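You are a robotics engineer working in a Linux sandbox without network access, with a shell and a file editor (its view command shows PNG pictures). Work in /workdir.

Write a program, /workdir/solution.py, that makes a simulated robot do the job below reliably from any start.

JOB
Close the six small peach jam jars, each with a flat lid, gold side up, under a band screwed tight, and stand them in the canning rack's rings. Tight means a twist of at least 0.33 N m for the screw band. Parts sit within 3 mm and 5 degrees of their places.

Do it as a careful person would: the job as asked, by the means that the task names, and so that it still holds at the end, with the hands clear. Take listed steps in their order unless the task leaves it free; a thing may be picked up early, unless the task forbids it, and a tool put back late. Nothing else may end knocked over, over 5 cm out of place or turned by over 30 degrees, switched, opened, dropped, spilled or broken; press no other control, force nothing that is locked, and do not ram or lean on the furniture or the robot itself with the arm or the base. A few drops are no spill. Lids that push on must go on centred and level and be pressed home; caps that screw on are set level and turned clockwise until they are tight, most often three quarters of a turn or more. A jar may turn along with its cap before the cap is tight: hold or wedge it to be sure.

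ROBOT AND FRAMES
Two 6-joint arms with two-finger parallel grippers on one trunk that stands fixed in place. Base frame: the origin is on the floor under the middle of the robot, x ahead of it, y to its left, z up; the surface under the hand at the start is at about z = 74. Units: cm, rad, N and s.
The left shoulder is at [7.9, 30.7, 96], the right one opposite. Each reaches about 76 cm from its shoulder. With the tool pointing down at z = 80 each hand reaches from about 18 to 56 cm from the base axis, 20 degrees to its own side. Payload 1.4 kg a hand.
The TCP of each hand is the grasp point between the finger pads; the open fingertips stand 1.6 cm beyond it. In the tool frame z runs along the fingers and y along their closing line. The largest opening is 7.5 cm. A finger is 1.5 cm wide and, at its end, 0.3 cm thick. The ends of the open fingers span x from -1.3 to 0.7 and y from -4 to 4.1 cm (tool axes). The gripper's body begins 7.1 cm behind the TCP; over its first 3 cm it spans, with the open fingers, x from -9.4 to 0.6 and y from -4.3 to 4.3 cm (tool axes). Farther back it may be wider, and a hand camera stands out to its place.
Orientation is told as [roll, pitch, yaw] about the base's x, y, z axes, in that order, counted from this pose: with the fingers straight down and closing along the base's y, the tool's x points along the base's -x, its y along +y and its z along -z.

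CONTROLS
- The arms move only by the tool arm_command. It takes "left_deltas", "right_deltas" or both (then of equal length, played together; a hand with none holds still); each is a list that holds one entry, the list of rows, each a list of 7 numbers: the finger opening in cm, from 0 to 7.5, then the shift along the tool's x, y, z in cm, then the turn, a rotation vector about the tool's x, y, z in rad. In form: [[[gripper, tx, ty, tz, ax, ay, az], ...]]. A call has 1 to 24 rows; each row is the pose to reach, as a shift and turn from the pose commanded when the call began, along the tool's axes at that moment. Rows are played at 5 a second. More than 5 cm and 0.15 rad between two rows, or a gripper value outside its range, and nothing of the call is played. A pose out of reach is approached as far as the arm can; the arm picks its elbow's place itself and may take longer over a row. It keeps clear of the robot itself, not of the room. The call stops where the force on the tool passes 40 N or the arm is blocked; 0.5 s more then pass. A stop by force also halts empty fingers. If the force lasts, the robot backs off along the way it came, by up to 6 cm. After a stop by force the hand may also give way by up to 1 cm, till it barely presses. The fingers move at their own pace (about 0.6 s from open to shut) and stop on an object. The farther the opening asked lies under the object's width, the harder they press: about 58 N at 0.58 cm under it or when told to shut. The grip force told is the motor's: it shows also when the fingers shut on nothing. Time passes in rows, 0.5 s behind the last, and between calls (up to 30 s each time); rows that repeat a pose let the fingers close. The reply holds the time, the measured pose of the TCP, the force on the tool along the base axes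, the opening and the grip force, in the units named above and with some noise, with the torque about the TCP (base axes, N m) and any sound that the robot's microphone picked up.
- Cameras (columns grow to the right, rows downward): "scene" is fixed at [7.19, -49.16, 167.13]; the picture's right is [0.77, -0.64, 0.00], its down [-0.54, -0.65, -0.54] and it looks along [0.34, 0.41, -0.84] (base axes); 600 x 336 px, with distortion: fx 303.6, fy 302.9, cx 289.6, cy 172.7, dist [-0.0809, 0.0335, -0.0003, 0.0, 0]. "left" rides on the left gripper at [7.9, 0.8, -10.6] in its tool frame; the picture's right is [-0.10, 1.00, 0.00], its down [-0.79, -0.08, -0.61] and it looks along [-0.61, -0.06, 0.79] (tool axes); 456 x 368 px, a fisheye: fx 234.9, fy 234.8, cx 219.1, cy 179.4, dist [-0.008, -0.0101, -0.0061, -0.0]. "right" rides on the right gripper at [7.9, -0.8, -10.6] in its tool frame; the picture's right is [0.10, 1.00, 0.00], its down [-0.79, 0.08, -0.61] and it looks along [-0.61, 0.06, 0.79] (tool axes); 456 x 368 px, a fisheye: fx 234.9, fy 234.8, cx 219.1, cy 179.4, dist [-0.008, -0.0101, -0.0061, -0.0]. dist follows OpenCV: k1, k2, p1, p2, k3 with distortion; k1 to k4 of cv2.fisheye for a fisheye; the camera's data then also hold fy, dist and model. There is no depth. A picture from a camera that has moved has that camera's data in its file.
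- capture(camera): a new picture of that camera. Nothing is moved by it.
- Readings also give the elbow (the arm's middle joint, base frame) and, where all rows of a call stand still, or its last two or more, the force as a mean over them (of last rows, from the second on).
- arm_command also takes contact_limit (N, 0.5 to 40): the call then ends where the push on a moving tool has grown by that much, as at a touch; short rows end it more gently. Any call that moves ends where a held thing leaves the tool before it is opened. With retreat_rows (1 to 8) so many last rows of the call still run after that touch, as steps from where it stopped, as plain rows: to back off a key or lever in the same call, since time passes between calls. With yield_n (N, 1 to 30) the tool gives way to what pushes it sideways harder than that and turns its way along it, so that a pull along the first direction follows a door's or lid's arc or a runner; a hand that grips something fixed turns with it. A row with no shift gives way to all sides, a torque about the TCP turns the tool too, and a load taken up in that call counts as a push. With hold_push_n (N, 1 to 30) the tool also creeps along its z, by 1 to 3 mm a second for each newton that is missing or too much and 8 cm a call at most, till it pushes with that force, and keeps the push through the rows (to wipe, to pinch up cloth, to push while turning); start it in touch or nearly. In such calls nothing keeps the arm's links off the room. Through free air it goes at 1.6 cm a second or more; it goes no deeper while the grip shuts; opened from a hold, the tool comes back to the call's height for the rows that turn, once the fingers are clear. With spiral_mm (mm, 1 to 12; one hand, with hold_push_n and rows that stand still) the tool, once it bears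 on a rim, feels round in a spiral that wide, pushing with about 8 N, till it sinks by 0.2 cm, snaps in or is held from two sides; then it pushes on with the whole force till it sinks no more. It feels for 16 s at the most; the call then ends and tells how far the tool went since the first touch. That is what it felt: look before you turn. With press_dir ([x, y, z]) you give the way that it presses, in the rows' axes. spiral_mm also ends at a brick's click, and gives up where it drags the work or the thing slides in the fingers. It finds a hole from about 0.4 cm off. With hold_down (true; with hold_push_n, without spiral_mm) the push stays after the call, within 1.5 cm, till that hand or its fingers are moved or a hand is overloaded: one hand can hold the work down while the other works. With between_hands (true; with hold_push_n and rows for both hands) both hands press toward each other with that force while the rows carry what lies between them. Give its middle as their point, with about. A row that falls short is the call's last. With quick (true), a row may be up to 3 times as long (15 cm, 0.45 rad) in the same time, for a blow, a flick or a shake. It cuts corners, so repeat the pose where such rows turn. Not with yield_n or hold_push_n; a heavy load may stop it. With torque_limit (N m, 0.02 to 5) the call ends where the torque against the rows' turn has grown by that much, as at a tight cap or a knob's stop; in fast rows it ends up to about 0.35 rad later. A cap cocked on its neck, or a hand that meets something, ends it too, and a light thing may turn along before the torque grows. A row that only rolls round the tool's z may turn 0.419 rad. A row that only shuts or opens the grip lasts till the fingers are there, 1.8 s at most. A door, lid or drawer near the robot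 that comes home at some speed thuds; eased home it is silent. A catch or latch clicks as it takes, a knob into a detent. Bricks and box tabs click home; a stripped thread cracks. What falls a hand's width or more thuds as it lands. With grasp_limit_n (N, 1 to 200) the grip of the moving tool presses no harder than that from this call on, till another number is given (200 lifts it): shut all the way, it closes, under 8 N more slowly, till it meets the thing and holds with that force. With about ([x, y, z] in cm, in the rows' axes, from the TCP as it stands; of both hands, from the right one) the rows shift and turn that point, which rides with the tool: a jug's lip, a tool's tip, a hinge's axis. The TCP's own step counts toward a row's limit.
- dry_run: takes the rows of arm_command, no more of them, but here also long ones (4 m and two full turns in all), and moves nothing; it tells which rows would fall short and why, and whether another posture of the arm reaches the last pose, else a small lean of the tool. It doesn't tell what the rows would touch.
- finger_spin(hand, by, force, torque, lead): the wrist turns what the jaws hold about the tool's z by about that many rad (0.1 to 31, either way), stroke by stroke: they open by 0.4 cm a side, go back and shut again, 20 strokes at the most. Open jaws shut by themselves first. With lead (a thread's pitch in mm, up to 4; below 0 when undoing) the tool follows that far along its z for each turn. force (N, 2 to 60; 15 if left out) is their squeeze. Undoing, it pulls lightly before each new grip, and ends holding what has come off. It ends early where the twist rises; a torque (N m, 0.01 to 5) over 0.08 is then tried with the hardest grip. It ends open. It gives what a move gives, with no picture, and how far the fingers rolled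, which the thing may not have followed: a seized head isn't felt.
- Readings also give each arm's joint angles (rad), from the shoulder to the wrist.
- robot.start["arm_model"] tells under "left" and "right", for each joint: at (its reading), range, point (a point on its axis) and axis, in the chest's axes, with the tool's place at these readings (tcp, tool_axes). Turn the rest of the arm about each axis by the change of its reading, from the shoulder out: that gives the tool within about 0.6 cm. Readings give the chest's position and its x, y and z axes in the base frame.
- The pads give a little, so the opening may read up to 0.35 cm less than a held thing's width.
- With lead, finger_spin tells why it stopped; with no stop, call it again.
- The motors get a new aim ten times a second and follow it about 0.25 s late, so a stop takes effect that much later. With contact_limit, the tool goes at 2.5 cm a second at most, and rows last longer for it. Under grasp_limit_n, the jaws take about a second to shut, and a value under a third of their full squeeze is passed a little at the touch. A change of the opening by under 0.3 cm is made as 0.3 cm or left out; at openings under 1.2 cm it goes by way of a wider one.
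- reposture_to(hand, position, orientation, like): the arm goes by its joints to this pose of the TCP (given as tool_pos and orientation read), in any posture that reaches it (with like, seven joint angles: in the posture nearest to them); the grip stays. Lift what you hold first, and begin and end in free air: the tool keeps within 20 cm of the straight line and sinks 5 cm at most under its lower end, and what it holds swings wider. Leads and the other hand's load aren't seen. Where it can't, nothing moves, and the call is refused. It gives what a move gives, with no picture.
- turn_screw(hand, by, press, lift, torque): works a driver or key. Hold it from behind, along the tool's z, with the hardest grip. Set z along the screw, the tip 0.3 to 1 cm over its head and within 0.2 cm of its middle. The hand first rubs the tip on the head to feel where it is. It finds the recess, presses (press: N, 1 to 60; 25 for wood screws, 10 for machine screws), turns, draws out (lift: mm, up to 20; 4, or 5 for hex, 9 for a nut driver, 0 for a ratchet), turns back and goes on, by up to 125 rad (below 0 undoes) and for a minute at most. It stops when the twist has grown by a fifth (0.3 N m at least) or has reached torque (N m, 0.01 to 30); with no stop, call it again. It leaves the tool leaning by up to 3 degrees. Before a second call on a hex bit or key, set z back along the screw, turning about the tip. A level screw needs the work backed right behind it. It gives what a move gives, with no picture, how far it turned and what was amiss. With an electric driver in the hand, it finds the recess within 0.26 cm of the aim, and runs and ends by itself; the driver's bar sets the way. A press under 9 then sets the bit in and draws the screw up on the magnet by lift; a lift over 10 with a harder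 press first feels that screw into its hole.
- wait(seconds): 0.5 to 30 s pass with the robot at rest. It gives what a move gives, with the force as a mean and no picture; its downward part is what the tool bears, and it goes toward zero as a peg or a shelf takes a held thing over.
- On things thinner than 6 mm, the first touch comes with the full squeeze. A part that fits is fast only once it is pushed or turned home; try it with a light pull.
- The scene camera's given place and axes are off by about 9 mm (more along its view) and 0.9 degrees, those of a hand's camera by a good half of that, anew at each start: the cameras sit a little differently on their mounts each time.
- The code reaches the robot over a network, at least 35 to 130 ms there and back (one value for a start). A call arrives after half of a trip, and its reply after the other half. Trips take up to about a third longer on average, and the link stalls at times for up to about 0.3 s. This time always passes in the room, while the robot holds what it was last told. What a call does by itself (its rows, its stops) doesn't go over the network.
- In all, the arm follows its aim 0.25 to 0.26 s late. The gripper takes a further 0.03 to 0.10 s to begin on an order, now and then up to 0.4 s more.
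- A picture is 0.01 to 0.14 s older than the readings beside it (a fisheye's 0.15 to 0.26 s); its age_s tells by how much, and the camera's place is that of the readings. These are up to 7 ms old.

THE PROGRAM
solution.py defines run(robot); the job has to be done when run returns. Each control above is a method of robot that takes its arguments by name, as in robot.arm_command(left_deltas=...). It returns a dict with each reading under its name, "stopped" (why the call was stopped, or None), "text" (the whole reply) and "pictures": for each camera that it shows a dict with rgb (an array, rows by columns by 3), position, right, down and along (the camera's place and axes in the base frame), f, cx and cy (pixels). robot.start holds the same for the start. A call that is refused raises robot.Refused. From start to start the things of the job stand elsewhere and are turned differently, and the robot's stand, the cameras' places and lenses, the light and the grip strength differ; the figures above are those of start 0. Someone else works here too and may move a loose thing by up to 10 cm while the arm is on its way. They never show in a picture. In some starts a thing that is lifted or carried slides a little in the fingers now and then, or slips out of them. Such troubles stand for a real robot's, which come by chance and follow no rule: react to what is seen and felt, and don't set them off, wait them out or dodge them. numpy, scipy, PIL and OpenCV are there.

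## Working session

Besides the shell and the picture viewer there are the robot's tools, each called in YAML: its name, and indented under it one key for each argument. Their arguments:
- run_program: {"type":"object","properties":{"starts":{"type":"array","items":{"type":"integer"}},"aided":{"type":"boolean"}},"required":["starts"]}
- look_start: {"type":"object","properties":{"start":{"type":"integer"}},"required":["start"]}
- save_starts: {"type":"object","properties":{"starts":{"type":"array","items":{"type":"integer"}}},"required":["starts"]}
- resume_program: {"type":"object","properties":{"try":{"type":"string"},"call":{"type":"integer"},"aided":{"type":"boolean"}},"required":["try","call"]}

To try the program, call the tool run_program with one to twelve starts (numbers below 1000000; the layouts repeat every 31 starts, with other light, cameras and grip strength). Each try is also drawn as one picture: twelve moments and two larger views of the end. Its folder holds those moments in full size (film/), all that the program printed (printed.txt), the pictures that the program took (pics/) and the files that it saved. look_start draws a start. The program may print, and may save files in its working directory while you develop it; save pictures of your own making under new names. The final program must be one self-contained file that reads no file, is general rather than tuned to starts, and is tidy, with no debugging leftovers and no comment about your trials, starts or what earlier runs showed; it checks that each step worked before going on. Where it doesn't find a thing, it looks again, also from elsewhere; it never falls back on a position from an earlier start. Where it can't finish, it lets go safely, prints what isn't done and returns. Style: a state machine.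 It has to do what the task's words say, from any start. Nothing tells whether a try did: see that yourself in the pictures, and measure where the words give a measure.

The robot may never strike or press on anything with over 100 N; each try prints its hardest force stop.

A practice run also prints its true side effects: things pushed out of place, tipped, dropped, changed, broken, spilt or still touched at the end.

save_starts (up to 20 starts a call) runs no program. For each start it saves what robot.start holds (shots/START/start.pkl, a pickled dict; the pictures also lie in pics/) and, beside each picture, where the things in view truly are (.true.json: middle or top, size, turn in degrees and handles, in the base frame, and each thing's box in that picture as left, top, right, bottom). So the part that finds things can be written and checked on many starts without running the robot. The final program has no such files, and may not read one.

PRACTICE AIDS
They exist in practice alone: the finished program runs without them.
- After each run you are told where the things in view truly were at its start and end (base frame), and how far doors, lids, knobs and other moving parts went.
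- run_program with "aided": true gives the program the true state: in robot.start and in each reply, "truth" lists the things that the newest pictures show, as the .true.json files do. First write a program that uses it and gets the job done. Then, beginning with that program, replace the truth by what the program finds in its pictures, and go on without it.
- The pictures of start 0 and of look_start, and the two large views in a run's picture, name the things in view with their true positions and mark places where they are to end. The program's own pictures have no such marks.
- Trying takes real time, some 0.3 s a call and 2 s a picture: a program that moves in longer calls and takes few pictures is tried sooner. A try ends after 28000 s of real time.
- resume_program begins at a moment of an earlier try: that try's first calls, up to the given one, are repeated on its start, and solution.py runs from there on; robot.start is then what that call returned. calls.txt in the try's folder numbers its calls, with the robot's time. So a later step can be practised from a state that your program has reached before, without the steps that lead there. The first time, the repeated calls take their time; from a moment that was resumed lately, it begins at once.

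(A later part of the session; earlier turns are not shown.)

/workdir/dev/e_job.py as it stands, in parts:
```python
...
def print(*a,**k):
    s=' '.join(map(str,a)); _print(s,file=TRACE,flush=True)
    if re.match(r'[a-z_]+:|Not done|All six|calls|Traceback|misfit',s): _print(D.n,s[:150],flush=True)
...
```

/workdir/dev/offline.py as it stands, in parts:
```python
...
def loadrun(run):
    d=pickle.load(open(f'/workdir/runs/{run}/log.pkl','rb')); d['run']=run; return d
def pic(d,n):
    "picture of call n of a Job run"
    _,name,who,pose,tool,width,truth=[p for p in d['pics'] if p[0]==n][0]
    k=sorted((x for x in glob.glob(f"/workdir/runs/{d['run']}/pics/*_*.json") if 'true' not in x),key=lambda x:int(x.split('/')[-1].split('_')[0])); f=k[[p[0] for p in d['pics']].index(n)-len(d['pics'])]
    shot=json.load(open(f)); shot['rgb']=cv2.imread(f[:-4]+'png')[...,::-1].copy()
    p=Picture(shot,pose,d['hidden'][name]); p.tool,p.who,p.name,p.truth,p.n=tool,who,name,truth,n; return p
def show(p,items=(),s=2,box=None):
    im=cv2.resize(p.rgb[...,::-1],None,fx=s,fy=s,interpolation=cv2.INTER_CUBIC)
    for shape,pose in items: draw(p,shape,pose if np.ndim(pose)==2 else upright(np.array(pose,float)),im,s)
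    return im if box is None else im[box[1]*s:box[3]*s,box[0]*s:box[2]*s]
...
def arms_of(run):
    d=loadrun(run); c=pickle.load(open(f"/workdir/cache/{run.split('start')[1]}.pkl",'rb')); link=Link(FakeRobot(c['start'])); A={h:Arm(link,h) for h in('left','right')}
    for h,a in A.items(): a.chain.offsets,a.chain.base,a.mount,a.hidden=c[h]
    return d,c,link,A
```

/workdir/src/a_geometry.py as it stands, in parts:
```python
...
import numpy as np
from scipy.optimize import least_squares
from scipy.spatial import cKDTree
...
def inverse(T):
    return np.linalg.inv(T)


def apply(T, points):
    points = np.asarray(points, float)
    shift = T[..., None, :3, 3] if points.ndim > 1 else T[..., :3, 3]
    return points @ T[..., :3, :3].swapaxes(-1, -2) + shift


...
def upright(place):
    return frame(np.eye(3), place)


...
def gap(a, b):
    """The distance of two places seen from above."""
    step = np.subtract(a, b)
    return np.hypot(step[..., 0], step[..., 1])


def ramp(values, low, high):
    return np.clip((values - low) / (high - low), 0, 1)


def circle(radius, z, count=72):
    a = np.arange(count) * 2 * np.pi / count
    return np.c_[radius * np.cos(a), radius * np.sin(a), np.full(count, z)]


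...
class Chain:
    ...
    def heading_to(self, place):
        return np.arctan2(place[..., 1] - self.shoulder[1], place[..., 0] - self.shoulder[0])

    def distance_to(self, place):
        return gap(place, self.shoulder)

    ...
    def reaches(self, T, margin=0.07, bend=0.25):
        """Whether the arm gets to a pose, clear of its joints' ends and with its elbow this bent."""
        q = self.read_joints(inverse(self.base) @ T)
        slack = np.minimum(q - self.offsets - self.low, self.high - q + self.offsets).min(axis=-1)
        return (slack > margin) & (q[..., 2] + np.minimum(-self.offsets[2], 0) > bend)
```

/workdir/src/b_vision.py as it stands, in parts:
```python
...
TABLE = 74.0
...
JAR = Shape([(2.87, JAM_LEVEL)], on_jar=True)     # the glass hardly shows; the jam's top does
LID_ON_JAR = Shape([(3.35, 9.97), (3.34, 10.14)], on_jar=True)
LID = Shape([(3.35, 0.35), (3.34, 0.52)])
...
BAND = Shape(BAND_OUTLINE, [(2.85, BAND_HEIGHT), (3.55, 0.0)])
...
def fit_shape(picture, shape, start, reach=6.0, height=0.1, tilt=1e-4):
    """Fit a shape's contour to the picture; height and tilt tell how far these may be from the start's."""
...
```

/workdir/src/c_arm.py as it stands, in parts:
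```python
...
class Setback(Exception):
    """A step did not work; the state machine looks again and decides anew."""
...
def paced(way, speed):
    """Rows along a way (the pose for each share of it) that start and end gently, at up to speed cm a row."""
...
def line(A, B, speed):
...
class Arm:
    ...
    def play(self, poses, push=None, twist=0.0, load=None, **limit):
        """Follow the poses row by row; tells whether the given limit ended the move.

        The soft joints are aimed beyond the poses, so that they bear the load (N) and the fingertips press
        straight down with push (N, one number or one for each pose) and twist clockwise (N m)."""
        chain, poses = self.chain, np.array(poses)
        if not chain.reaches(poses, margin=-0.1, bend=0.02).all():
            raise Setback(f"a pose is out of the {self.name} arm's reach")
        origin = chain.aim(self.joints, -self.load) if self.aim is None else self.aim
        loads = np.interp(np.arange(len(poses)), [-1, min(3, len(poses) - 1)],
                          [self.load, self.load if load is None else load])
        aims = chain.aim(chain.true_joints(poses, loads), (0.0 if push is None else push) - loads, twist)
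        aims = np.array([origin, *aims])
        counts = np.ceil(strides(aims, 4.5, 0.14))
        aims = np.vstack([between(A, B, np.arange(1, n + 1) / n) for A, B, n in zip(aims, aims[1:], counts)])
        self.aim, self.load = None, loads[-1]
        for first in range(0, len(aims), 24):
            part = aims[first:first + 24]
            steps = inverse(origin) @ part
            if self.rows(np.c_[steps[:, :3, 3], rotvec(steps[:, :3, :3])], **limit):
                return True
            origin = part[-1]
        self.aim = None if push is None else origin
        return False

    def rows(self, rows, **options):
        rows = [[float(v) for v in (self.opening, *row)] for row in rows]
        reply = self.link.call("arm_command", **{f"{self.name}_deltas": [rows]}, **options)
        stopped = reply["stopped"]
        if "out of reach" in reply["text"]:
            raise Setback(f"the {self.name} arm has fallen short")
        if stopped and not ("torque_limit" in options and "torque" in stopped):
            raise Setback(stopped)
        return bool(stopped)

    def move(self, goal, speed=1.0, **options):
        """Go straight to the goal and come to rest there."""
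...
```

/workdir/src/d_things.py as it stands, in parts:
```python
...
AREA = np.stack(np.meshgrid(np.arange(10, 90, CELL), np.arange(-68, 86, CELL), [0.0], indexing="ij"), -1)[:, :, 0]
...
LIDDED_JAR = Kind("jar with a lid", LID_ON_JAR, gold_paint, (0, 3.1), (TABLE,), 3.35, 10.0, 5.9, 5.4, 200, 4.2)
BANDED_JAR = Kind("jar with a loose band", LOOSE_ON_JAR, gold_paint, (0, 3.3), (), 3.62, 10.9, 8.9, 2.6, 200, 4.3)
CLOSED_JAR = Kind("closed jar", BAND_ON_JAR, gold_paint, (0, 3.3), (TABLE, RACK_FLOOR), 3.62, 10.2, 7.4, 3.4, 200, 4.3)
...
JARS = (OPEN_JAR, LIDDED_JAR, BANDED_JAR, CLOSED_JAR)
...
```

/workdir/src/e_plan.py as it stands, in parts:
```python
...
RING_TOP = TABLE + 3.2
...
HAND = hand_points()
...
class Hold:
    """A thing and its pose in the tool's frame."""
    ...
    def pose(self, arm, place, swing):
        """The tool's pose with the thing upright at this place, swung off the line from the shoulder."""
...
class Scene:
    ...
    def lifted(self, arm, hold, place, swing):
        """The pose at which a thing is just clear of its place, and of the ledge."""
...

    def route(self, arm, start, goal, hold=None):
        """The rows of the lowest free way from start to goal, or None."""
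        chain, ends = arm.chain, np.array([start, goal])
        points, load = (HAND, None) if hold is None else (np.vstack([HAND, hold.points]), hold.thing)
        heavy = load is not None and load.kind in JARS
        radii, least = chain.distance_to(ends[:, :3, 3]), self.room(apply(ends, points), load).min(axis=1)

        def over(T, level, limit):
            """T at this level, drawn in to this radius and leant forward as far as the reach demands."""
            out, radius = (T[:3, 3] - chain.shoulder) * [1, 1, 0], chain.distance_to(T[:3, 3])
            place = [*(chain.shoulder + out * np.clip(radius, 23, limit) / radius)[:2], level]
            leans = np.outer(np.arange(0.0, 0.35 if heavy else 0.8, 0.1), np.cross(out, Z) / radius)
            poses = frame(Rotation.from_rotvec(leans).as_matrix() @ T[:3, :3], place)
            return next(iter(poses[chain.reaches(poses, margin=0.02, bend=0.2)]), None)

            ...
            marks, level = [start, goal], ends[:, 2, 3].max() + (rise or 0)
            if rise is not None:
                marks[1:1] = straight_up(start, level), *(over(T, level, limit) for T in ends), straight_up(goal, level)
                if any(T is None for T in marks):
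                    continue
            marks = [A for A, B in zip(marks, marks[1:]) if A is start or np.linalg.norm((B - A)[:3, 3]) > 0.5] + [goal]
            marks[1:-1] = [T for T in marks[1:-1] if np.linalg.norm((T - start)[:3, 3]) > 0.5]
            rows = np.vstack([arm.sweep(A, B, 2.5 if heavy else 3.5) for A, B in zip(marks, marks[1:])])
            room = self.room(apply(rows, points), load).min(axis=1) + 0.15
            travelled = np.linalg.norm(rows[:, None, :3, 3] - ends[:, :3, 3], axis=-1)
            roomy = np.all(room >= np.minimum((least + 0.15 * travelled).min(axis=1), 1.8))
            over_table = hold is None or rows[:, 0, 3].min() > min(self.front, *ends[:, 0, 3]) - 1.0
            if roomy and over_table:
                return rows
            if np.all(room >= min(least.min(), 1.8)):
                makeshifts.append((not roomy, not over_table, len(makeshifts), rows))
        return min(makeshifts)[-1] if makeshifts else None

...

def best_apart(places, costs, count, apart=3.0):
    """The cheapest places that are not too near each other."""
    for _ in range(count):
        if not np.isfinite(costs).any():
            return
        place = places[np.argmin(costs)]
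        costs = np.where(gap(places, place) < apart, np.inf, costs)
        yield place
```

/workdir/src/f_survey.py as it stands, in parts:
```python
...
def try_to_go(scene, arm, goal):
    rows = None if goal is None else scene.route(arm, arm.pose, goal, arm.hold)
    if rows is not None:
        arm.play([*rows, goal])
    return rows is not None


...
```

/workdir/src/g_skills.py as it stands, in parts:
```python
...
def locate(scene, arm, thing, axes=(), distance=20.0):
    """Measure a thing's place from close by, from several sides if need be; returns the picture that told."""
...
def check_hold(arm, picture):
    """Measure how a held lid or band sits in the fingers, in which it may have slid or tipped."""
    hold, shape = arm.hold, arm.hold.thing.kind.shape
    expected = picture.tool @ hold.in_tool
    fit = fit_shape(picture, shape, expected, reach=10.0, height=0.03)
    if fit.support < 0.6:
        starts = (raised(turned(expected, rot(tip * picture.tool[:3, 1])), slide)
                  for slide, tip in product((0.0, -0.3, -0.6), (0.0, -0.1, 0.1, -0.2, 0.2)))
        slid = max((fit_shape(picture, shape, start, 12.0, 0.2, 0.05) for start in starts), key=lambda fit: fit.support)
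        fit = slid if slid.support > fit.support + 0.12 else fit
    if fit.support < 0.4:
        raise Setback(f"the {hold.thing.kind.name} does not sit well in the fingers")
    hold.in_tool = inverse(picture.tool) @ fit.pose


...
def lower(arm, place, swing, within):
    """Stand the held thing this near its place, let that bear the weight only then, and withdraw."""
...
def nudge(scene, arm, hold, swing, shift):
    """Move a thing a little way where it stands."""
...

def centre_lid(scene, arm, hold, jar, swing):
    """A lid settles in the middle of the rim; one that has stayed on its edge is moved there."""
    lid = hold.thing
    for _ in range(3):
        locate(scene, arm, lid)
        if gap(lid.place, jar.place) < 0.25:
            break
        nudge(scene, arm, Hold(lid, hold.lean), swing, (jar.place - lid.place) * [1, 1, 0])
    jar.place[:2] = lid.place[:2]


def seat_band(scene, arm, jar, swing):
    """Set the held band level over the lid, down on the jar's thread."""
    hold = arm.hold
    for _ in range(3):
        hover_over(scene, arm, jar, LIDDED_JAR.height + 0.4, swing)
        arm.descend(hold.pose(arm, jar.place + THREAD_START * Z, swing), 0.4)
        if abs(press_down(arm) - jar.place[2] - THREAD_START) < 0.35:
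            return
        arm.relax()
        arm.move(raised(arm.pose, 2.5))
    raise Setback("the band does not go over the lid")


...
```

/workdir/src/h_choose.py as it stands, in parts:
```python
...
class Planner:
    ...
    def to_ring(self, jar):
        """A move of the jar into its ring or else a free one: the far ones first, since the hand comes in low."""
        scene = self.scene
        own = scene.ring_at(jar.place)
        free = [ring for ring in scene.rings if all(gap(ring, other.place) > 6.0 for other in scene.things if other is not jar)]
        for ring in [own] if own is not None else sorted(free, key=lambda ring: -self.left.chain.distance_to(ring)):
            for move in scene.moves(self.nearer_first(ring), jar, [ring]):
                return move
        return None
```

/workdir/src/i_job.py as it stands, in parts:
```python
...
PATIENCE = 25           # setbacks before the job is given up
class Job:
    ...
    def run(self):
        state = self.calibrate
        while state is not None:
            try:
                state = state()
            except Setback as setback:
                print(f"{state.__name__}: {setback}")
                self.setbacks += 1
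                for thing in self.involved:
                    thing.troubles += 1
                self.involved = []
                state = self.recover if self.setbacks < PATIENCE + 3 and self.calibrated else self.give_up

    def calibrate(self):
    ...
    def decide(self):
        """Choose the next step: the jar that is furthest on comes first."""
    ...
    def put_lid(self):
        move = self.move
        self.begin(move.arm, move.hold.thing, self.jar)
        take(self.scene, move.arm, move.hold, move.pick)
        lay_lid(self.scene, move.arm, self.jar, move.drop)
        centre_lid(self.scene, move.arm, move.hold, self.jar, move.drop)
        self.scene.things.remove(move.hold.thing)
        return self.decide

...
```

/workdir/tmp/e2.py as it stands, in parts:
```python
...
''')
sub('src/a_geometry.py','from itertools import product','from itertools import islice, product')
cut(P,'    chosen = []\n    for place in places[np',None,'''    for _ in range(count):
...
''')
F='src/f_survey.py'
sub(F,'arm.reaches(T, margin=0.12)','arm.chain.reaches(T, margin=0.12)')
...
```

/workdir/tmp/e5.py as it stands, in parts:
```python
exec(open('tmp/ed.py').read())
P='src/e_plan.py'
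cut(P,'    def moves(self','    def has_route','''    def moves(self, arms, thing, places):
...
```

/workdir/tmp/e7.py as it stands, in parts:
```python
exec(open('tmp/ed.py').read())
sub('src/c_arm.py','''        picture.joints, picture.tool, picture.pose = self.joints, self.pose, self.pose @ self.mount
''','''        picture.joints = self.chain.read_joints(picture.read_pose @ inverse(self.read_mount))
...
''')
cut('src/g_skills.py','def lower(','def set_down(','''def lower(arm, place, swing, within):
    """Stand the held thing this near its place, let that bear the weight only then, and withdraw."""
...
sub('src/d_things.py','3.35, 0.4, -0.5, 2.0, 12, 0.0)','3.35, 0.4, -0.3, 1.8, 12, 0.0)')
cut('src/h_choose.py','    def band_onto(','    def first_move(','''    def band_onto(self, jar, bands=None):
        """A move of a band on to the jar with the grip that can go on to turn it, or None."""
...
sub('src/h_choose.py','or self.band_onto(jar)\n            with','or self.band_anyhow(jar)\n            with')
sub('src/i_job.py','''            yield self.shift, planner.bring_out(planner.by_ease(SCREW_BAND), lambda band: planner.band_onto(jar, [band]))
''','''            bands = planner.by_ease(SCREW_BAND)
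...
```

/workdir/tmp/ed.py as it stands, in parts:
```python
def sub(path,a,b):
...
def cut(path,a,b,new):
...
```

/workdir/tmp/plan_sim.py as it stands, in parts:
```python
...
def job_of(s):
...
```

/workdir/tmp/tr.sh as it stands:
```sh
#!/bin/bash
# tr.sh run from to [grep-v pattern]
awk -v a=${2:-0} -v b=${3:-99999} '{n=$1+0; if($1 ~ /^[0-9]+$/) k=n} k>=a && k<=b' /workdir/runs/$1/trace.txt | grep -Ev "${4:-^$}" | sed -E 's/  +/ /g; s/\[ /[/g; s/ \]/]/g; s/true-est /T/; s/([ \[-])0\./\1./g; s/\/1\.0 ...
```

```bash
cd /workdir && tmp/tr.sh 027_start3 1349 1398; tmp/tr.sh 027_start3 181 232; tmp/tr.sh 027_start3 329 360
```

```text
1349 PUT_LID right lid [58.64 -27.09 75.8] lean .30 .0 > [29.75 -6.4 83.65] .25
 1353 locate LID d[.13 -.05 -.01] s0.82 T[-.29 -.03 .01]
 1357 last_loo LID d[-.03 -.21 .11] s0.88 T[-.27 .18 -.09]
 1364 grasp [58.75 -27.38 75.89] F[-1.5 .4 -.6] M[-.02 .02 .01] w6.51
 1365 lift [58.52 -27.4 77.73] F[-.3 -.9 -.6] M[.02 -.03 -.01] w6.51
 1366 check_ho LID d[.55 .2 -.] s0.70 T[-.69 -.07 .12]
 1368 locate JAR d[.03 .42 -.02] s0.78 T[.01 -.06 .02]
 1368 check_ho LID d[-.04 -.11 .01] s0.72 T[-.04 -.5 .29] t1
 1371 hover_over [29.75 -6.04 84.53] F[-.6 .1 -.4] M[. .03 .03] w6.51
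 1372 jam [.09 -.04 .] T[-.08 -.02 .02]
 1375 release [29.71 -6.05 83.9] F[. -.9 1.2] M[-.01 .01 .04] w6.51
 1377 lay_lid F[.6 -1. .] M[-.01 -.01 -.01] w7.5
 1379 locate LID d[-.15 -.33 -.11] s0.83 T[.06 -.03 .06] t2
 1381 locate LID d[.02 .14 -.14] s0.84 T[.04 -.17 .09] t2
 1384 last_loo LID d[.16 -.01 -.1] s0.70 T[-.12 -.16 .19] t2
 1387 grasp [29.85 -6.22 83.41] F[.2 . 1.5] M[.01 .01 .02] w6.51
 1394 release [30. -5.77 83.45] F[.4 . 1.2] M[.02 .02 -.01] w6.51
 1398 locate LID d[-.18 -.22 -.17] s0.95 T[-.03 -.05 .12]
1398 SHIFT left band [35.5 36.23 74.] lean .00 .0 > [29.72 7.8 74.] .25
181 PUT_BAND right band [31.11 -19.25 74.] lean .00 .0 > [30.22 -5.63 83.3] 1.9
 183 locate BAND d[.11 -.05 -.05] s0.84 T[-.04 .03 .05]
 185 last_loo BAND d[.05 -.13 .13] s0.88 T[-.09 .16 -.07]
 190 grasp [31.29 -19.45 74.07] F[.1 .7 .4] M[-.02 -.01 -.01] w7.22
 191 lift [31.23 -19.47 76.25] F[.3 .4 .1] M[.02 -.05 .] w7.22
 192 check_ho BAND d[.11 .03 .02] s0.84/0.93 T[-.19 .16 .01]
 195 locate LID_ON_JAR d[-.02 -.2 .06] s0.87 T[.48 -.33 -.06]
 195 check_ho BAND d[.01 -.03 .01] s0.74/0.93 T[.13 -.05 .01]
 197 hover_over [30.17 -5.82 84.4] F[-1. .6 .5] M[.01 . .01] w7.22
 201 press_down 83.78 [30.29 -5.72 83.78] F[-.2 .9 13.] M[-.36 .1 -.05] w7.22
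 206 locate LID_ON_JAR d[.42 -.3 -.02] s1.00 T[.06 -.04 .02]
 206 check_ho BAND d[.02 -.02 .] s0.67/0.93 T[.2 -.04 -.05] t1
 213 hover_over [30.49 -6.31 84.17] F[.3 .8 -1.2] M[-.02 -.04 -.03] w7.22
 216 TOUCH seat_band [.09 -.18 -.6] F[. .1 7.1] M[-.17 .1 -.03] w7.22
 217 press_down 83.72 [30.7 -6.03 83.73] F[-.8 .5 11.1] M[-.33 .2 -.01] w7.22
 221 locate LID_ON_JAR d[.03 -.06 -.06] s1.00 T[.04 .02 .06]
 221 check_ho BAND d[-. .01 .] s0.66/0.93 T[.16 .03 -.01] t1
 224 hover_over [30.64 -6.18 84.24] F[.2 .2 -.7] M[-.02 . .01] w7.22
 228 press_down 83.08 [30.32 -6.17 83.08] F[-2.1 -.6 7.6] M[.13 -.07 .03] w7.22
228 START_THREAD 
 231 turn_band [29.75 -7.1 73.58] F[-1.2 -.6 .9] M[.03 -.07 -.03] w7.22
329 PUT_LID right lid [48.92 -25.51 75.8] lean .00 .0 > [29.76 -16.41 83.65] .0
 333 locate LID d[-. .03 -.02] s0.89 T[-.11 -.14 .02]
 336 last_loo LID d[.1 -.23 -.01] s0.89 T[-.22 .08 .03]
 345 grasp [49.02 -25.72 75.77] F[-1.3 -.1 .4] M[-.02 .02 .03] w6.54
 346 lift [48.86 -25.71 77.93] F[-.2 .2 -.6] M[. -.03 .02] w6.54
 347 check_ho LID d[.03 .07 -.] s0.71 T[-.22 .01 .06] t1
 349 locate JAR d[.06 .42 .23] s0.82 T[-.09 -.06 -.23]
 349 check_ho LID d[.02 -.02 .01] s0.73 T[-.16 -.14 .15]
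 352 hover_over [29.8 -16.05 84.81] F[.8 .5 1.1] M[-.01 -.03 -.01] w6.54
 353 jam [.06 -.08 .] T[-.15 .02 -.23]
 356 release [29.85 -15.96 84.16] F[.2 .8 -.2] M[.01 .04 -.03] w6.54
 358 lay_lid F[.1 -.7 .] M[. .01 .01] w7.44
 360 locate LID d[-.08 . -.13] s0.95 T[-.01 -.06 .08]
360 PUT_BAND right band [34.42 -39.22 74.] lean .00 .0 > [29.74 -15.99 83.53] 1.9
```

```bash
cd /workdir && cat > tmp/t50.py <<'EOF'
exec(open('dev/offline.py').read())
d=loadrun('027_start3'); ims=[]
for n in (1366,1368,119):
    p=pic(d,n); tr=min((t for t in p.truth if 'lid' in t['name']),key=lambda t:np.linalg.norm(apply(d['M'],t['centre'])-p.tool[:3,3]))
    c=apply(d['M'],[*tr['centre'][:2],tr['foot_top_z'][0]])
    for sh in ([0,0,0],):
        f=fit_shape(p,LID,upright(c+sh),10.0,0.03); print(n,f.place-c,f.support,apply(inverse(p.tool),c),apply(inverse(p.tool),f.place))
    ims.append(np.hstack([show(p,[],3,(150,100,300,240)),show(p,[(LID,f.pose)],3,(150,100,300,240)),show(p,[(LID,c)],3,(150,100,300,240))]))
cv2.imwrite('tmp/a.png',np.vstack(ims))
EOF
rm -f tmp/a.png; python tmp/t50.py
```

```text
1366 [ 0.51 -0.07  0.  ] 0.7432432432432432 [0.54 0.14 1.89] [0.05 0.04 2.03]
1368 [-0.04  0.16 -0.01] 0.7837837837837838 [ 0.37 -0.08  1.75] [0.26 0.04 1.79]
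119 [ 0.24 -0.15  0.  ] 0.6666666666666666 [-0.04  0.19  1.63] [-0.3   0.07  1.62]
```

View /workdir/tmp/a.png

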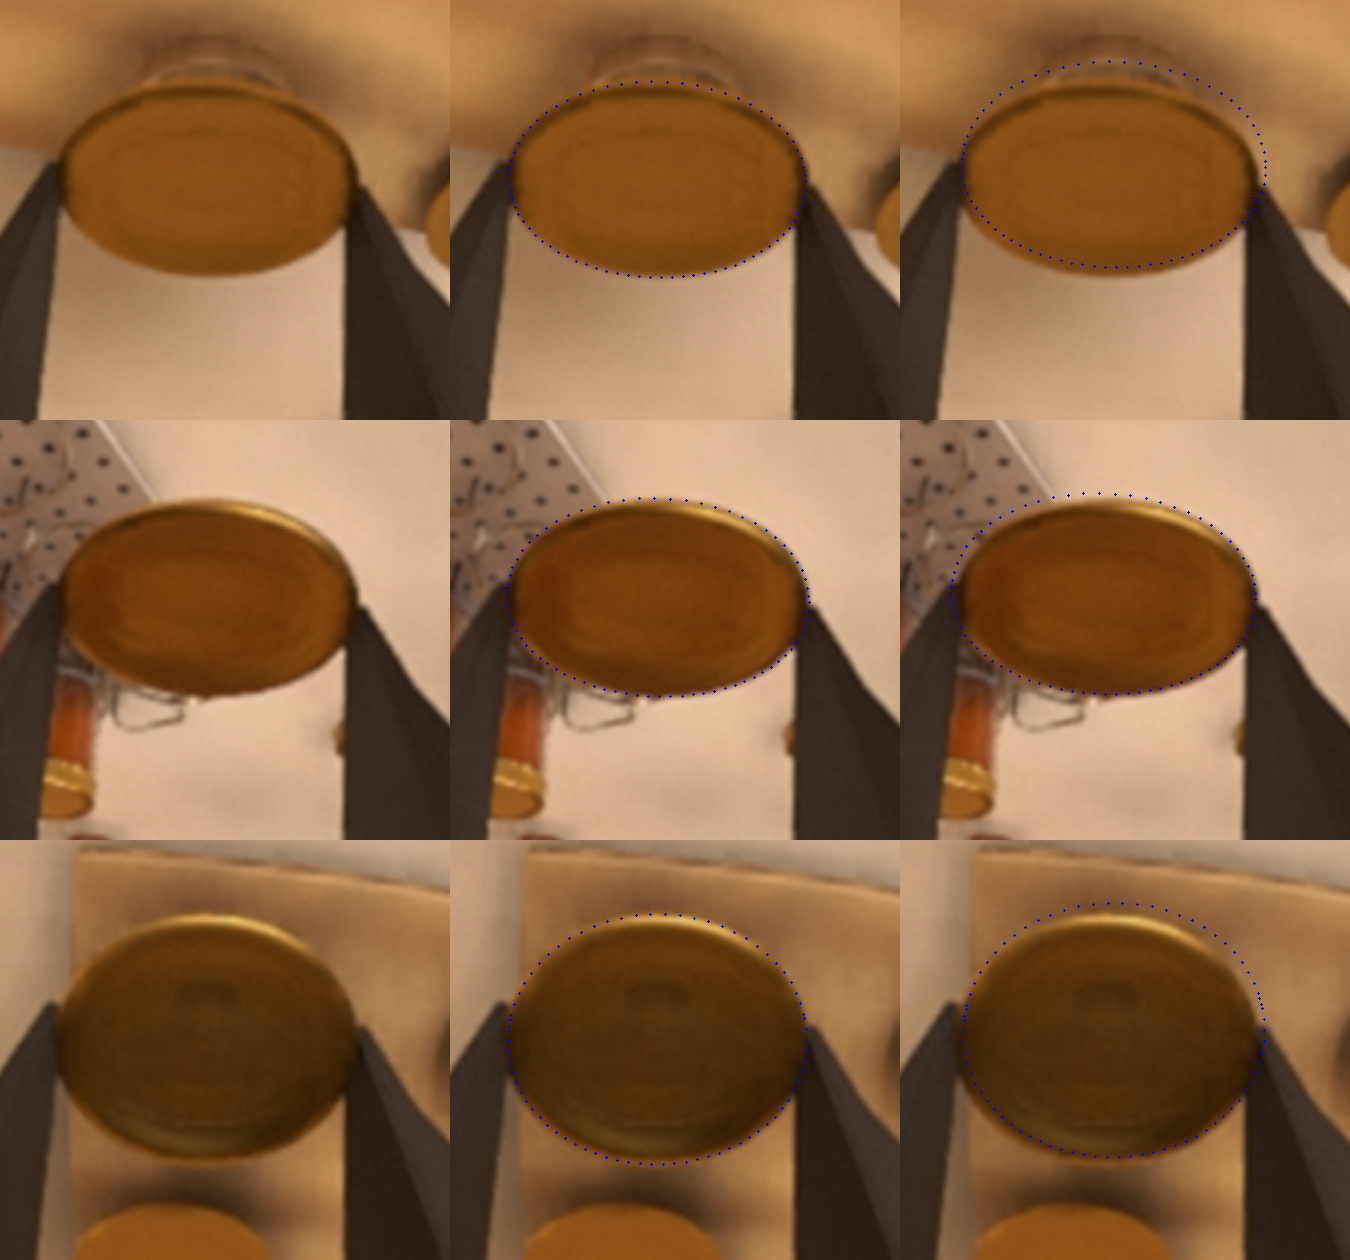

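```bash
cd /workdir && cat > tmp/t51.py <<'EOF'
exec(open('dev/offline.py').read())
import re
rows=[]
for run in sys.argv[1:]:
    d=loadrun(run); lines=open(f'runs/{run}/trace.txt').read().split('\n')
    for i,l in enumerate(lines[:-1]):
        m=re.match(r'\s+(\d+) locate (JAR|LID_ON_JAR) ',l); m2=re.match(r'\s+(\d+) check_ho (LID|BAND) .*true-est \[(.*)\]',lines[i+1])
        if not(m and m2): continue
        n=int(m[1]); p=pic(d,n); ej=np.array(re.search(r'true-est \[(.*)\]',l)[1].split(),float); el=np.array(m2[3].split(),float)
        key=m2[2].lower(); L=[t for t in p.truth if key in t['name']]
        tr=min(L,key=lambda t:np.linalg.norm(apply(d['M'],t['centre'])-p.tool[:3,3])); c=apply(d['M'],[*tr['centre'][:2],tr['foot_top_z'][0]])
        if np.linalg.norm(c-p.tool[:3,3])>4: continue
        est=c-el; shape=globals()[m2[2]]; out=[]
        for h in (0.03,0.15,0.5):
            f=fit_shape(p,shape,upright(est),10.0,h); out.append((c-f.place-ej*[1,1,0]))
        R=p.tool[:3,:3]; fw=np.cross(R[:,1],Z); B=np.array([fw,R[:,1],Z])
        out=[B@o for o in out]; rows.append((m2[2],out))
        print(run,n,m2[2],'lean %.2f'%np.arccos(-R[2,2]),*out,'%.2f'%f.support)
for k in('LID','BAND'):
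    A=np.array([o for kk,o in rows if kk==k]); print(k,'mean',A.mean(0).tolist().__repr__()[:0],A.mean(0).ravel(),'sd',A.std(0).ravel())
EOF
python tmp/t51.py 027_start2 027_start3 027_start5 | tail -40
```

```text
027_start2 122 LID lean 0.00 [-0.04  0.08 -0.07] [-0.06  0.08 -0.04] [-0.07  0.08 -0.03] 0.88
027_start2 148 BAND lean 0.01 [-0.07 -0.04 -0.03] [-0.07 -0.04 -0.03] [-0.07 -0.04 -0.03] 0.89
027_start2 283 LID lean 0.00 [-0.07  0.02  0.04] [-0.07  0.02  0.03] [-0.07  0.02  0.03] 0.77
027_start2 311 BAND lean 0.00 [-0.07  0.07 -0.05] [-0.07  0.07 -0.06] [-0.07  0.07 -0.06] 0.85
027_start2 429 LID lean 0.01 [-0.08  0.07 -0.51] [-0.03  0.11 -0.63] [ 0.01  0.13 -0.74] 0.65
027_start2 612 LID lean 0.15 [ 0.07  0.04 -0.02] [0.05 0.04 0.01] [0.05 0.04 0.01] 0.92
027_start2 665 BAND lean 0.01 [ 0.03  0.15 -0.  ] [ 0.05  0.15 -0.04] [ 0.05  0.15 -0.05] 0.87
027_start2 790 LID lean 0.30 [ 0.05 -0.02 -0.07] [ 0.08 -0.02 -0.1 ] [ 0.08 -0.02 -0.11] 0.71
027_start2 1034 LID lean 0.46 [ 0.11 -0.06 -0.04] [ 0.2  -0.06 -0.12] [ 0.24 -0.07 -0.15] 0.66
027_start3 121 LID lean 0.00 [-0.14 -0.02  0.07] [-0.17 -0.03  0.11] [-0.18 -0.03  0.13] 0.81
027_start3 195 BAND lean 0.00 [ 0.45 -0.09 -0.  ] [ 0.49 -0.1  -0.07] [ 0.5  -0.11 -0.08] 0.73
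027_start3 206 BAND lean 0.01 [-0.12 -0.05 -0.06] [-0.08 -0.06 -0.12] [-0.08 -0.05 -0.13] 0.74
027_start3 221 BAND lean 0.01 [-0.11 -0.05 -0.02] [-0.08 -0.06 -0.05] [-0.08 -0.06 -0.06] 0.66
027_start3 349 LID lean 0.00 [-0.09 -0.03  0.14] [-0.06 -0.03  0.09] [-0.06 -0.03  0.08] 0.78
027_start3 536 LID lean 0.15 [-0.05 -0.12  0.03] [-0.04 -0.12  0.  ] [-0.03 -0.12 -0.01] 0.70
027_start3 565 BAND lean 0.02 [-0.14  0.14 -0.04] [-0.06  0.14 -0.21] [-0.05  0.14 -0.24] 0.76
027_start3 1155 LID lean 0.30 [ 0.1   0.01 -0.14] [-0.03 -0.05 -0.04] [-0.09 -0.07  0.01] 0.74
027_start3 1217 BAND lean 0.01 [-0.09  0.02 -0.18] [-0.11  0.02 -0.13] [-0.12  0.02 -0.11] 0.70
027_start3 1368 LID lean 0.30 [-0.4  -0.19  0.28] [-0.2  -0.11  0.12] [-0.17 -0.1   0.08] 0.80
027_start3 1595 LID lean 0.44 [ 0.   -0.04 -0.08] [-0.12 -0.08 -0.  ] [-0.22 -0.12  0.06] 0.77
027_start5 119 LID lean 0.15 [-0.53  0.01 -0.47] [-0.03  0.01 -0.66] [ 0.46  0.33 -1.31] 0.65
027_start5 281 LID lean 0.15 [-0.51  0.02 -0.5 ] [-0.56  0.01 -0.46] [ 0.39  0.32 -1.26] 0.62
027_start5 307 BAND lean 0.00 [ 0.02 -0.02 -0.14] [ 0.03 -0.02 -0.14] [ 0.03 -0.02 -0.14] 0.82
027_start5 427 LID lean 0.16 [-0.65 -0.03 -0.67] [-0.65 -0.03 -0.67] [-0.65 -0.03 -0.67] 0.58
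027_start5 459 BAND lean 0.01 [-0.06  0.1  -0.09] [-0.06  0.1  -0.1 ] [-0.05  0.1  -0.1 ] 0.82
027_start5 590 LID lean 0.15 [ 0.03  0.03 -0.06] [ 0.    0.02 -0.02] [-0.02  0.01  0.01] 0.76
027_start5 644 BAND lean 0.01 [ 0.02 -0.06 -0.03] [ 0.04 -0.06 -0.07] [ 0.04 -0.06 -0.08] 0.86
027_start5 790 LID lean 0.15 [-0.05  0.03 -0.04] [-0.06  0.01  0.  ] [-0.13 -0.03  0.12] 0.72
027_start5 969 LID lean 0.31 [-0.1   0.02  0.03] [-0.05  0.03 -0.03] [-0.04  0.03 -0.05] 0.53
LID mean  [-0.13 -0.01 -0.12 -0.1  -0.01 -0.13 -0.03  0.02 -0.21] sd [0.22 0.06 0.25 0.2  0.06 0.26 0.23 0.13 0.45]
BAND mean  [-0.01  0.01 -0.06  0.01  0.01 -0.09  0.01  0.01 -0.1 ] sd [0.16 0.08 0.05 0.16 0.08 0.05 0.16 0.08 0.06]
```

```bash
cd /workdir && cat tmp/ed.py tmp/plan_sim.py tmp/fake.py; python - <<'EOF'
exec(open('dev/offline.py').read())
d,c,link,A=arms_of('027_start3')
for a in A.values(): print(a.chain.low,a.chain.high)
EOF
```

```text
def sub(path,a,b):
    path='/workdir/'+path; s=open(path).read(); assert s.count(a)==1,(path,a,s.count(a)); open(path,'w').write(s.replace(a,b))
def cut(path,a,b,new):
    path='/workdir/'+path; s=open(path).read(); assert s.count(a)==1,(path,a,s.count(a)); i=s.index(a); j=s.index(b,i+1) if b else len(s); open(path,'w').write(s[:i]+new+s[j:])
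exec(open('dev/offline.py').read())
lay=pickle.load(open('tmp/layouts.pkl','rb'))
def job_of(s):
    c=pickle.load(open(f'cache/{s}.pkl','rb')); J=Job(FakeRobot(c['start']))
    for a in J.arms: a.chain.offsets,a.chain.base,a.mount,a.hidden=c[a.name]
    rack,M,T=truth_of(s); J.scene.rack,J.scene.ledge=rack,lay[s][1]
    th=[Thing(k,np.array([*p[:2],k.feet[0]])) for n,k in (('jar',OPEN_JAR),('lid',FLAT_LID)) for p in T[n]]+[Thing(SCREW_BAND,p) for n,p in lay[s][0] if n=='band']
    th+=[Thing(SCREW_BAND,np.array([*p[:2],TABLE])) for p in T['band'] if all(gap(p,t.place)>3 for t in th)]
    return J,J.scene.update([],th)
def simulate(s,verbose=False):
    J,ok=job_of(s); sc=J.scene; out=[]; t0=time.time(); J.surveyed=True
    def mv(m): return f'{m.arm.name[0]}{np.arccos(m.hold.in_tool[2,2]*-1):.2f} {m.hold.thing.place[0]:.0f},{m.hold.thing.place[1]:.0f}/{m.pick:g}>{m.place[0]:.0f},{m.place[1]:.0f}/{m.drop:g}'
    for i in range(60):
        J.surveyed=True; st=J.decide(); n=st.__name__; m=J.move
        if n in('finish','give_up'): out.append(n.upper()); break
        if n=='shift': out.append(('\n  J ' if m.hold.thing.kind in JARS else 'Bshift ' if m.hold.thing.kind is SCREW_BAND else 'Lshift ')+mv(m)); m.hold.thing.place=m.place
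        if n=='put_lid': out.append('L '+mv(m).split(' ')[0]+f'/{m.drop:g}'); sc.things.remove(m.hold.thing); J.jar.kind=LIDDED_JAR
        if n=='put_band':
            sc.things.remove(m.hold.thing); J.jar.kind=BANDED_JAR; out.append('B '+mv(m).split('>')[0]+f'/{m.drop:.1f}')
        if n=='regrip_band':
            J.right.hold=Hold(J.jar,0.0)
            try: p,sw,stroke=plan_meeting(sc,J.right,J.left,J.jar); out.append(f'T{len(J.planner.work_stroke(J.jar))} {p[0]:.0f},{p[1]:.0f},{p[2]:.0f}/{len(stroke)}')
            except Setback as e: out.append('NOMEET')
            J.right.hold=None; J.jar.kind=CLOSED_JAR
        if n=='stand_in_rack': out.append('R '+mv(m).split(' ')[0]+f'/{m.pick:g}/{m.drop:g}'); J.jar.place=m.place; J.jar.off=np.zeros(3)
    print(s,ok,'%.0fs'%(time.time()-t0),' | '.join(out) if verbose or out[-1]!='FINISH' or 'NOMEET' in out else f'FINISH {len(out)}',flush=True)
    return J
if __name__=='__main__':
    for s in map(int,sys.argv[2:]): simulate(s,sys.argv[1]=='v')
# kinematic stand-in for the robot, to catch plain bugs: perfect arms, no pictures
exec(open('tmp/plan_sim.py').read().split("if __name__")[0])
def fake(s):
    J,_=job_of(s); link=J.left.link; N=[0]; g=globals()
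    def call(control,**kw):
        N[0]+=1
        for a in J.arms:
            if f'{a.name}_deltas' in kw:
                rows=np.array(kw[f'{a.name}_deltas'][0]); assert 1<=len(rows)<=24
                Ts=frame(Rotation.from_rotvec(rows[:,4:]).as_matrix(),rows[:,1:4]); P=np.vstack([np.eye(4)[None],Ts]); D=inverse(P[:-1])@P[1:]
                st,tu=np.linalg.norm(D[:,:3,3],axis=1).max(),np.linalg.norm(rotvec(D[:,:3,:3]),axis=1).max()
                if st>4.9 or tu>0.148: print('BIG ROW',st,tu,sys._getframe(3).f_code.co_name,sys._getframe(4).f_code.co_name)
                a.cmd=getattr(a,'cmd',a.read_pose)@Ts[-1]; q=a.chain.read_joints(a.cmd); q0=q
                for _ in range(4): q=q0+a.load*a.chain.levers(q)[1]/STIFFNESS
                T=a.chain.read_pose(q) if a.aim is None and sys._getframe(3).f_code.co_name not in('press_down','turn_band') else a.read_pose
                if sys._getframe(3).f_code.co_name=='turn_band': T=a.chain.read_pose(a.chain.true_joints(sys._getframe(2).f_locals['poses'][-1]))
                link.reply[a.name+'_tool_pos']=T[:3,3]; link.reply[a.name+'_orientation']=Rotation.from_matrix(T[:3,:3]@TOOL_DOWN).as_euler('xyz'); link.reply[a.name+'_contact_force']=[0,0,-a.load]
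                link.reply[a.name+'_finger_gap']=7.5 if rows[-1,0] else 6.85; link.reply[a.name+'_wrist_torque']=[0,0,1 if a.name=='right' else -1]
        return {'stopped':'torque' if 'torque_limit' in kw else None,'text':''}
    link.call=call
    class Pic: pass
    def look(a): N[0]+=1; p=Pic(); p.tool=a.pose; p.pose=a.pose@a.mount; return p
    Arm.look=look
    g.update(fit_shape=lambda p,sh,start,*a,**k:Fit(start,1,1),paint_share=lambda *a:1,find_jam=lambda p,x:x,rack_holes=lambda p:[],rack_shift=lambda *a:None,find_ledge=lambda p:J.scene.ledge,sight_things=lambda p:[],calibrate_arms=lambda sc,a:sc.rack,find_things=lambda *a:[Thing(CLOSED_JAR if t.kind is BANDED_JAR else t.kind,t.place.copy()) for t in J.scene.things])
    t=time.time(); J.run(); print(s,'calls',N[0],'%.0fs'%(time.time()-t))
for s in sys.argv[1:]: fake(int(s))
[-3.02 -3.11 -0.21 -2.87 -1.54 -2.06] [2.58 0.49 2.81 0.21 1.54 2.06]
[-2.58 -3.11 -0.21 -2.87 -1.54 -2.06] [3.02 0.49 2.81 0.21 1.54 2.06]
```

```bash
cd /workdir && cat > tmp/p10.py <<'EOF'
exec(open('tmp/ed.py').read())
sub('src/a_geometry.py','from scipy.optimize','from scipy.ndimage import gaussian_filter1d, grey_erosion\nfrom scipy.optimize')
# arm: only a real shortfall counts
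sub('src/c_arm.py','''        if "out of reach" in reply["text"]:
            raise Setback(f"the {self.name} arm has fallen short")
''','')
sub('src/c_arm.py','''            origin = part[-1]
        self.aim = None if push is None else origin
''','''            if push is not None and "out of reach" in self.link.reply["text"]:
                raise Setback(f"the {self.name} arm cannot press there")
            origin = part[-1]
        if np.linalg.norm((self.pose - poses[-1])[:3, 3]) > 4.0:
            raise Setback(f"the {self.name} arm has fallen short")
        self.aim = None if push is None else origin
''')
cut('src/e_plan.py','    def route(self, arm, start, goal, hold=None):','        def over(T, level, limit):','''    def clearance(self, rows, ends, hold):
        """Whether the hand and its load have room to spare all along a way, and whether they at least pass."""
        points, load = (HAND, None) if hold is None else (np.vstack([HAND, hold.points]), hold.thing)
        least, room = (self.room(apply(poses, points), load).min(axis=1) for poses in (ends, rows))
        travelled = np.linalg.norm(rows[:, None, :3, 3] - ends[:, :3, 3], axis=-1)
        wishes = (least + 0.15 * travelled).min(axis=1), least.min()
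        return [np.all(room + 0.15 >= np.minimum(wish, 1.8)) for wish in wishes]

    def low_route(self, arm, start, goal, hold):
        """The rows that carry a jar close over the table, round the other jars rather than over them, or None."""
        chain, jar, ends = arm.chain, hold.thing, np.array([start, goal])
        held = ends @ hold.in_tool
        places, levels = held[:, :3, 3], np.linspace(TABLE + 2.5, RING_TOP + 1.8, 6)
        if jar.kind not in JARS or places[:, 2].max() > levels[-1] + 0.5 or gap(*places) < 3.0:
            return None
        swings = np.angle((held[:, 0, 0] + 1j * held[:, 1, 0]) / np.exp(1j * chain.heading_to(places)))
        cells = AREA[::4, ::4] + levels[-1] * Z
        room = self.room(cells + 5.5 * Z, jar) - jar.kind.radius
        free = (room > 1.6) & (cells[..., 0] > self.front) & chain.reaches(hold.pose(arm, cells, swings.mean()), 0.2)
        free |= gap(cells[:, :, None], places).min(axis=-1) < 3.0
        path = cheapest_path(cells, np.where(free, 1 + 2 * ramp(room, 3.6, 1.6), np.inf), *places)
        if path is None:
            return None
        run = np.r_[0, np.cumsum(gap(path[1:], path[:-1]))]
        feet = (path * [1, 1, 0])[:, None, None] + levels[:, None, None] * Z + circle(jar.kind.radius, 0, 12)
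        needs = levels[np.minimum((self.room(feet, jar).min(axis=-1) < 1.75).sum(axis=1), len(levels) - 1)]
        path[:, 2] = np.max(needs - 0.4 * np.maximum(np.abs(run - run[:, None]) - 2.0, 0), axis=1)

        def way(share):
            along = np.stack([np.interp(share * run[-1], run, values) for values in path.T], axis=-1)
            return hold.pose(arm, along, swings[0] + share * (swings[1] - swings[0]))

        first, last = way(np.array([0.0, 1.0]))
        rows = np.vstack([line(start, first, 1.0), paced(way, 2.0), line(last, goal, 1.0)])
        return rows if chain.reaches(rows, margin=0.02, bend=0.15).all() and self.clearance(rows, ends, hold)[0] else None

    def route(self, arm, start, goal, hold=None):
        """The rows of the lowest free way over the things from start to goal, or None."""
        chain, ends = arm.chain, np.array([start, goal])
        heavy = hold is not None and hold.thing.kind in JARS
        radii = chain.distance_to(ends[:, :3, 3])

''')
cut('src/e_plan.py','            room = self.room(apply(rows, points), load).min(axis=1) + 0.15','            over_table =','''            roomy, passable = self.clearance(rows, ends, hold)
''')
sub('src/e_plan.py','            if np.all(room >= min(least.min(), 1.8)):','            if passable:')
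sub('src/e_plan.py','''def best_apart(''','''def cheapest_path(cells, costs, start, goal):
    """A smooth line from start to goal through a grid of cells that cost this much to cross, or None."""
    here, there = (np.unravel_index(np.argmin(gap(cells, end)), costs.shape) for end in (start, goal))
    steps, totals = np.hypot(*np.mgrid[-1:2, -1:2]), np.full(costs.shape, np.inf)
    totals[there] = 0.0
    for _ in range(2 * max(costs.shape)):
        totals = np.minimum(totals, grey_erosion(totals, structure=-steps) + costs - 1)
    if np.isinf(totals[here]):
        return None
    path, totals = [start], np.pad(totals, 1, constant_values=np.inf)
    while here != there:
        around = totals[here[0]:here[0] + 3, here[1]:here[1] + 3] + np.where(steps > 0, steps, np.inf)
        here = tuple(np.add(here, np.unravel_index(np.argmin(around), (3, 3))) - 1)
        path.append(goal if here == there else cells[here])
    chord = np.linspace(start, goal, len(path))
    bow = gaussian_filter1d(np.vstack([-(path - chord)[:0:-1], path - chord, -(path - chord)[-2::-1]]), 1.5, axis=0)
    return chord + bow[len(path) - 1:2 * len(path) - 1]


def best_apart(''')
sub('src/f_survey.py','''    rows = None if goal is None else scene.route(arm, arm.pose, goal, arm.hold)
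    if rows is not None:
        arm.play([*rows, goal])
    return rows is not None
''','''    for find in [] if goal is None else [scene.route] if arm.hold is None else [scene.low_route, scene.route]:
        rows = find(arm, arm.pose, goal, arm.hold)
        if rows is not None:
            arm.play([*rows, goal])
            return True
    return False
''')
sub('src/h_choose.py','''        for ring in [own] if own is not None else sorted(free, key=lambda ring: -self.left.chain.distance_to(ring)):''',
'''        for ring in [own] if own is not None else sorted(free, key=lambda ring: -ring[0] - 0.4 * gap(ring, jar.place)):''')
sub('src/g_skills.py','reach=10.0, height=0.03)','reach=10.0, height=0.12)')
cut('src/g_skills.py','def centre_lid(','def seat_band(','''def centre_lid(scene, arm, lid, jar):
    """A lid settles in the middle of the rim; one that has stayed on its edge is moved there.

    The fingers take it across the way it is off, where it stands out over the jar's neck on both sides."""
    for _ in range(4):
        locate(scene, arm, lid)
        shift, hold = (jar.place - lid.place) * [1, 1, 0], Hold(lid, 0.0)
        along = np.arctan2(shift[1], shift[0]) - arm.chain.heading_to(lid.place)
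        swings = scene.swings(arm, hold, lid.place)
        if np.linalg.norm(shift) < 0.25 or not swings:
            break
        nudge(scene, arm, hold, min(swings, key=lambda swing: abs(np.sin(swing - along)) + 0.05 * abs(swing)), shift)
    jar.place[:2] = lid.place[:2]


''')
sub('src/i_job.py','''        centre_lid(self.scene, move.arm, move.hold, self.jar, move.drop)
''','''        centre_lid(self.scene, move.arm, move.hold.thing, self.jar)
''')
sub('src/i_job.py','''                state = self.recover if self.setbacks < PATIENCE + 3 and self.calibrated else self.give_up
''','''                state = self.recover if self.calibrated else self.calibrate
                if self.setbacks >= PATIENCE + 3:
                    state = self.give_up
''')
EOF
python tmp/p10.py && cat > tmp/t52.py <<'EOF'
# low routes in the simulated plan: which are found, and a plot
exec(open('tmp/plan_sim.py').read().split("if __name__")[0])
def sim(s):
    J,ok=job_of(s); sc=J.scene; out=[]; ims=[]
    for i in range(60):
        J.surveyed=True; st=J.decide(); n=st.__name__; m=J.move
        if n in('finish','give_up'): out.append(n); break
        if n in('shift','stand_in_rack') and m.hold.thing.kind in JARS:
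            ends=sc.lifted(m.arm,m.hold,m.hold.thing.place,m.pick),sc.lifted(m.arm,m.hold,m.place,m.drop); t=time.time()
            r=sc.low_route(m.arm,*ends,m.hold); low=r is not None; t=time.time()-t
            if not low: r=sc.route(m.arm,*ends,m.hold)
            P=(r@m.hold.in_tool)[:,:3,3]; out.append(f"{'R' if n[1]=='t' else 'S'}{m.arm.name[0]}{'' if low else '!'}{P[:,2].max()-TABLE:.0f}")
            im=np.full((200,340,3),255,np.uint8); px=lambda p:(int((80-p[1])*2.4),int((85-p[0])*2.4))
            for r_ in sc.rings: cv2.circle(im,px(r_),9,(200,200,200),1)
            for th in sc.things: cv2.circle(im,px(th.place),8,(0,100,255) if th.kind in JARS else (0,200,200),-1 if th.kind in JARS else 1)
            for p in P: cv2.circle(im,px(p),2,(255,0,0) if low else (0,0,255),-1)
            ims.append(cv2.copyMakeBorder(im,1,1,1,1,0))
        if n=='shift': m.hold.thing.place=m.place
        if n=='put_lid': sc.things.remove(m.hold.thing); J.jar.kind=LIDDED_JAR
        if n=='put_band': sc.things.remove(m.hold.thing); J.jar.kind=BANDED_JAR
        if n=='regrip_band': J.jar.kind=CLOSED_JAR
        if n=='stand_in_rack': J.jar.place=m.place; J.jar.off=np.zeros(3)
    print(s,' '.join(out),flush=True)
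    ims=(ims+[0*ims[0]]*12)[:12]; cv2.imwrite(f'tmp/low{s}.png',np.vstack([np.hstack(ims[i:i+4]) for i in (0,4,8)]))
for s in sys.argv[1:]: sim(int(s))
EOF
python tmp/t52.py 0 1 2 3 5 6 8 10 12 13 14 19
```

```text
0 Sl4 Rr5 Sl5 Rl5 Sl5 Rl5 Sl4 Rl5 Sl5 Rl5 Sl2 Rr5 finish
1 Sl4 Rl5 Sl5 Rl5 Sl5 Rl5 Sl4 Rl5 Sl4 Rl5 Sl!14 Rl5 finish
2 Sl5 Rl5 Sl5 Rl5 Sl5 Rl5 Sl5 Rl5 Sl5 Rl5 Sl!13 Rl5 finish
3 Sl5 Rl5 Sl5 Rl5 Sl5 Rr5 Sl5 Rl5 Sl4 Rl5 Sl!15 Rr5 finish
5 Sl2 Rl5 Sl5 Rr5 Sl!15 Rl5 Sl5 Rl5 Sl2 Rl5 Sl!16 Rr5 finish
6 Sl4 Rl5 Sl!9 Rl5 Sl5 Rl5 Sl!15 Rl5 Sl!15 Rl5 Sl!15 Rl5 finish
8 Sl5 Rl5 Sl5 Rr5 Sl5 Rr5 Sl5 Rr5 Sl!15 Rl!15 Sl!15 Rr5 finish
10 Sl5 Rl5 Sl5 Rl5 Sl5 Rl5 Sl5 Rl5 Sl5 Rl5 Sl!16 Rl5 finish
12 Sl4 Rl5 Sr5 Rr5 Sl4 Rr5 Sl4 Rl5 Sl2 Rr5 Sl!15 Rr5 finish
13 Sl!6 Rl5 Sl5 Rl5 Sl5 Rl5 Sl5 Rl5 Sl!15 Rl5 Sl!15 give_up
14 Sl!6 Rl!11 Sl!12 Rl!11 Sl!12 Rl!11 Sl!14 Rl!11 Sl!13 Rl!11 Sl!15 Rl!11 finish
19 Sl5 Rl5 Sr5 Rr5 Sl5 Rr5 Sl5 Rr5 Sl5 Rr5 Sl!15 Rr5 finish
```

```bash
cd /workdir && python -c "
import cv2,numpy as np
cv2.imwrite('tmp/a.png',np.vstack([cv2.imread(f'tmp/low{s}.png') for s in (5,14)]))"; python tmp/plan_sim.py v 13
```

```text
13 False 11s 
  J l0.30 22,27/0>24,-4/0.8 | L r0.00/0 | B r0.00 28,-38/-0.5/0.7 | T14 34,-26,86/20 | R l0.30/0.5/0 | 
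  J l0.30 48,31/0>24,-4/0.8 | L r0.00/0 | Bshift r0.30 26,-18/0>56,-38/-1.8 | B r0.00 56,-38/1.8/0.7 | T14 34,-26,86/20 | R l0.30/0.5/0 | 
  J l0.30 46,47/0>24,-4/0.8 | L r0.00/0 | Bshift r0.30 56,-17/0>56,-38/0 | B r0.00 56,-38/1.8/0.7 | T14 34,-26,86/20 | R l0.30/0.5/0 | 
  J l0.30 57,42/0>24,-4/0.8 | L r0.00/0 | Bshift l0.30 31,38/0>28,27/0.25 | Bshift r0.60 28,27/0>56,-38/0 | B r0.00 56,-38/1.8/0.7 | T14 34,-26,86/20 | R l0.30/0.5/0 | 
  J l0.30 34,56/0>24,-4/0.8 | L r0.00/0 | B l0.00 30,67/0/0.0 | T14 34,-26,86/20 | R l0.30/0.5/0 | 
  J l0.45 54,61/0>24,-4/-1.8 | L r0.00/0 | GIVE_UP
```

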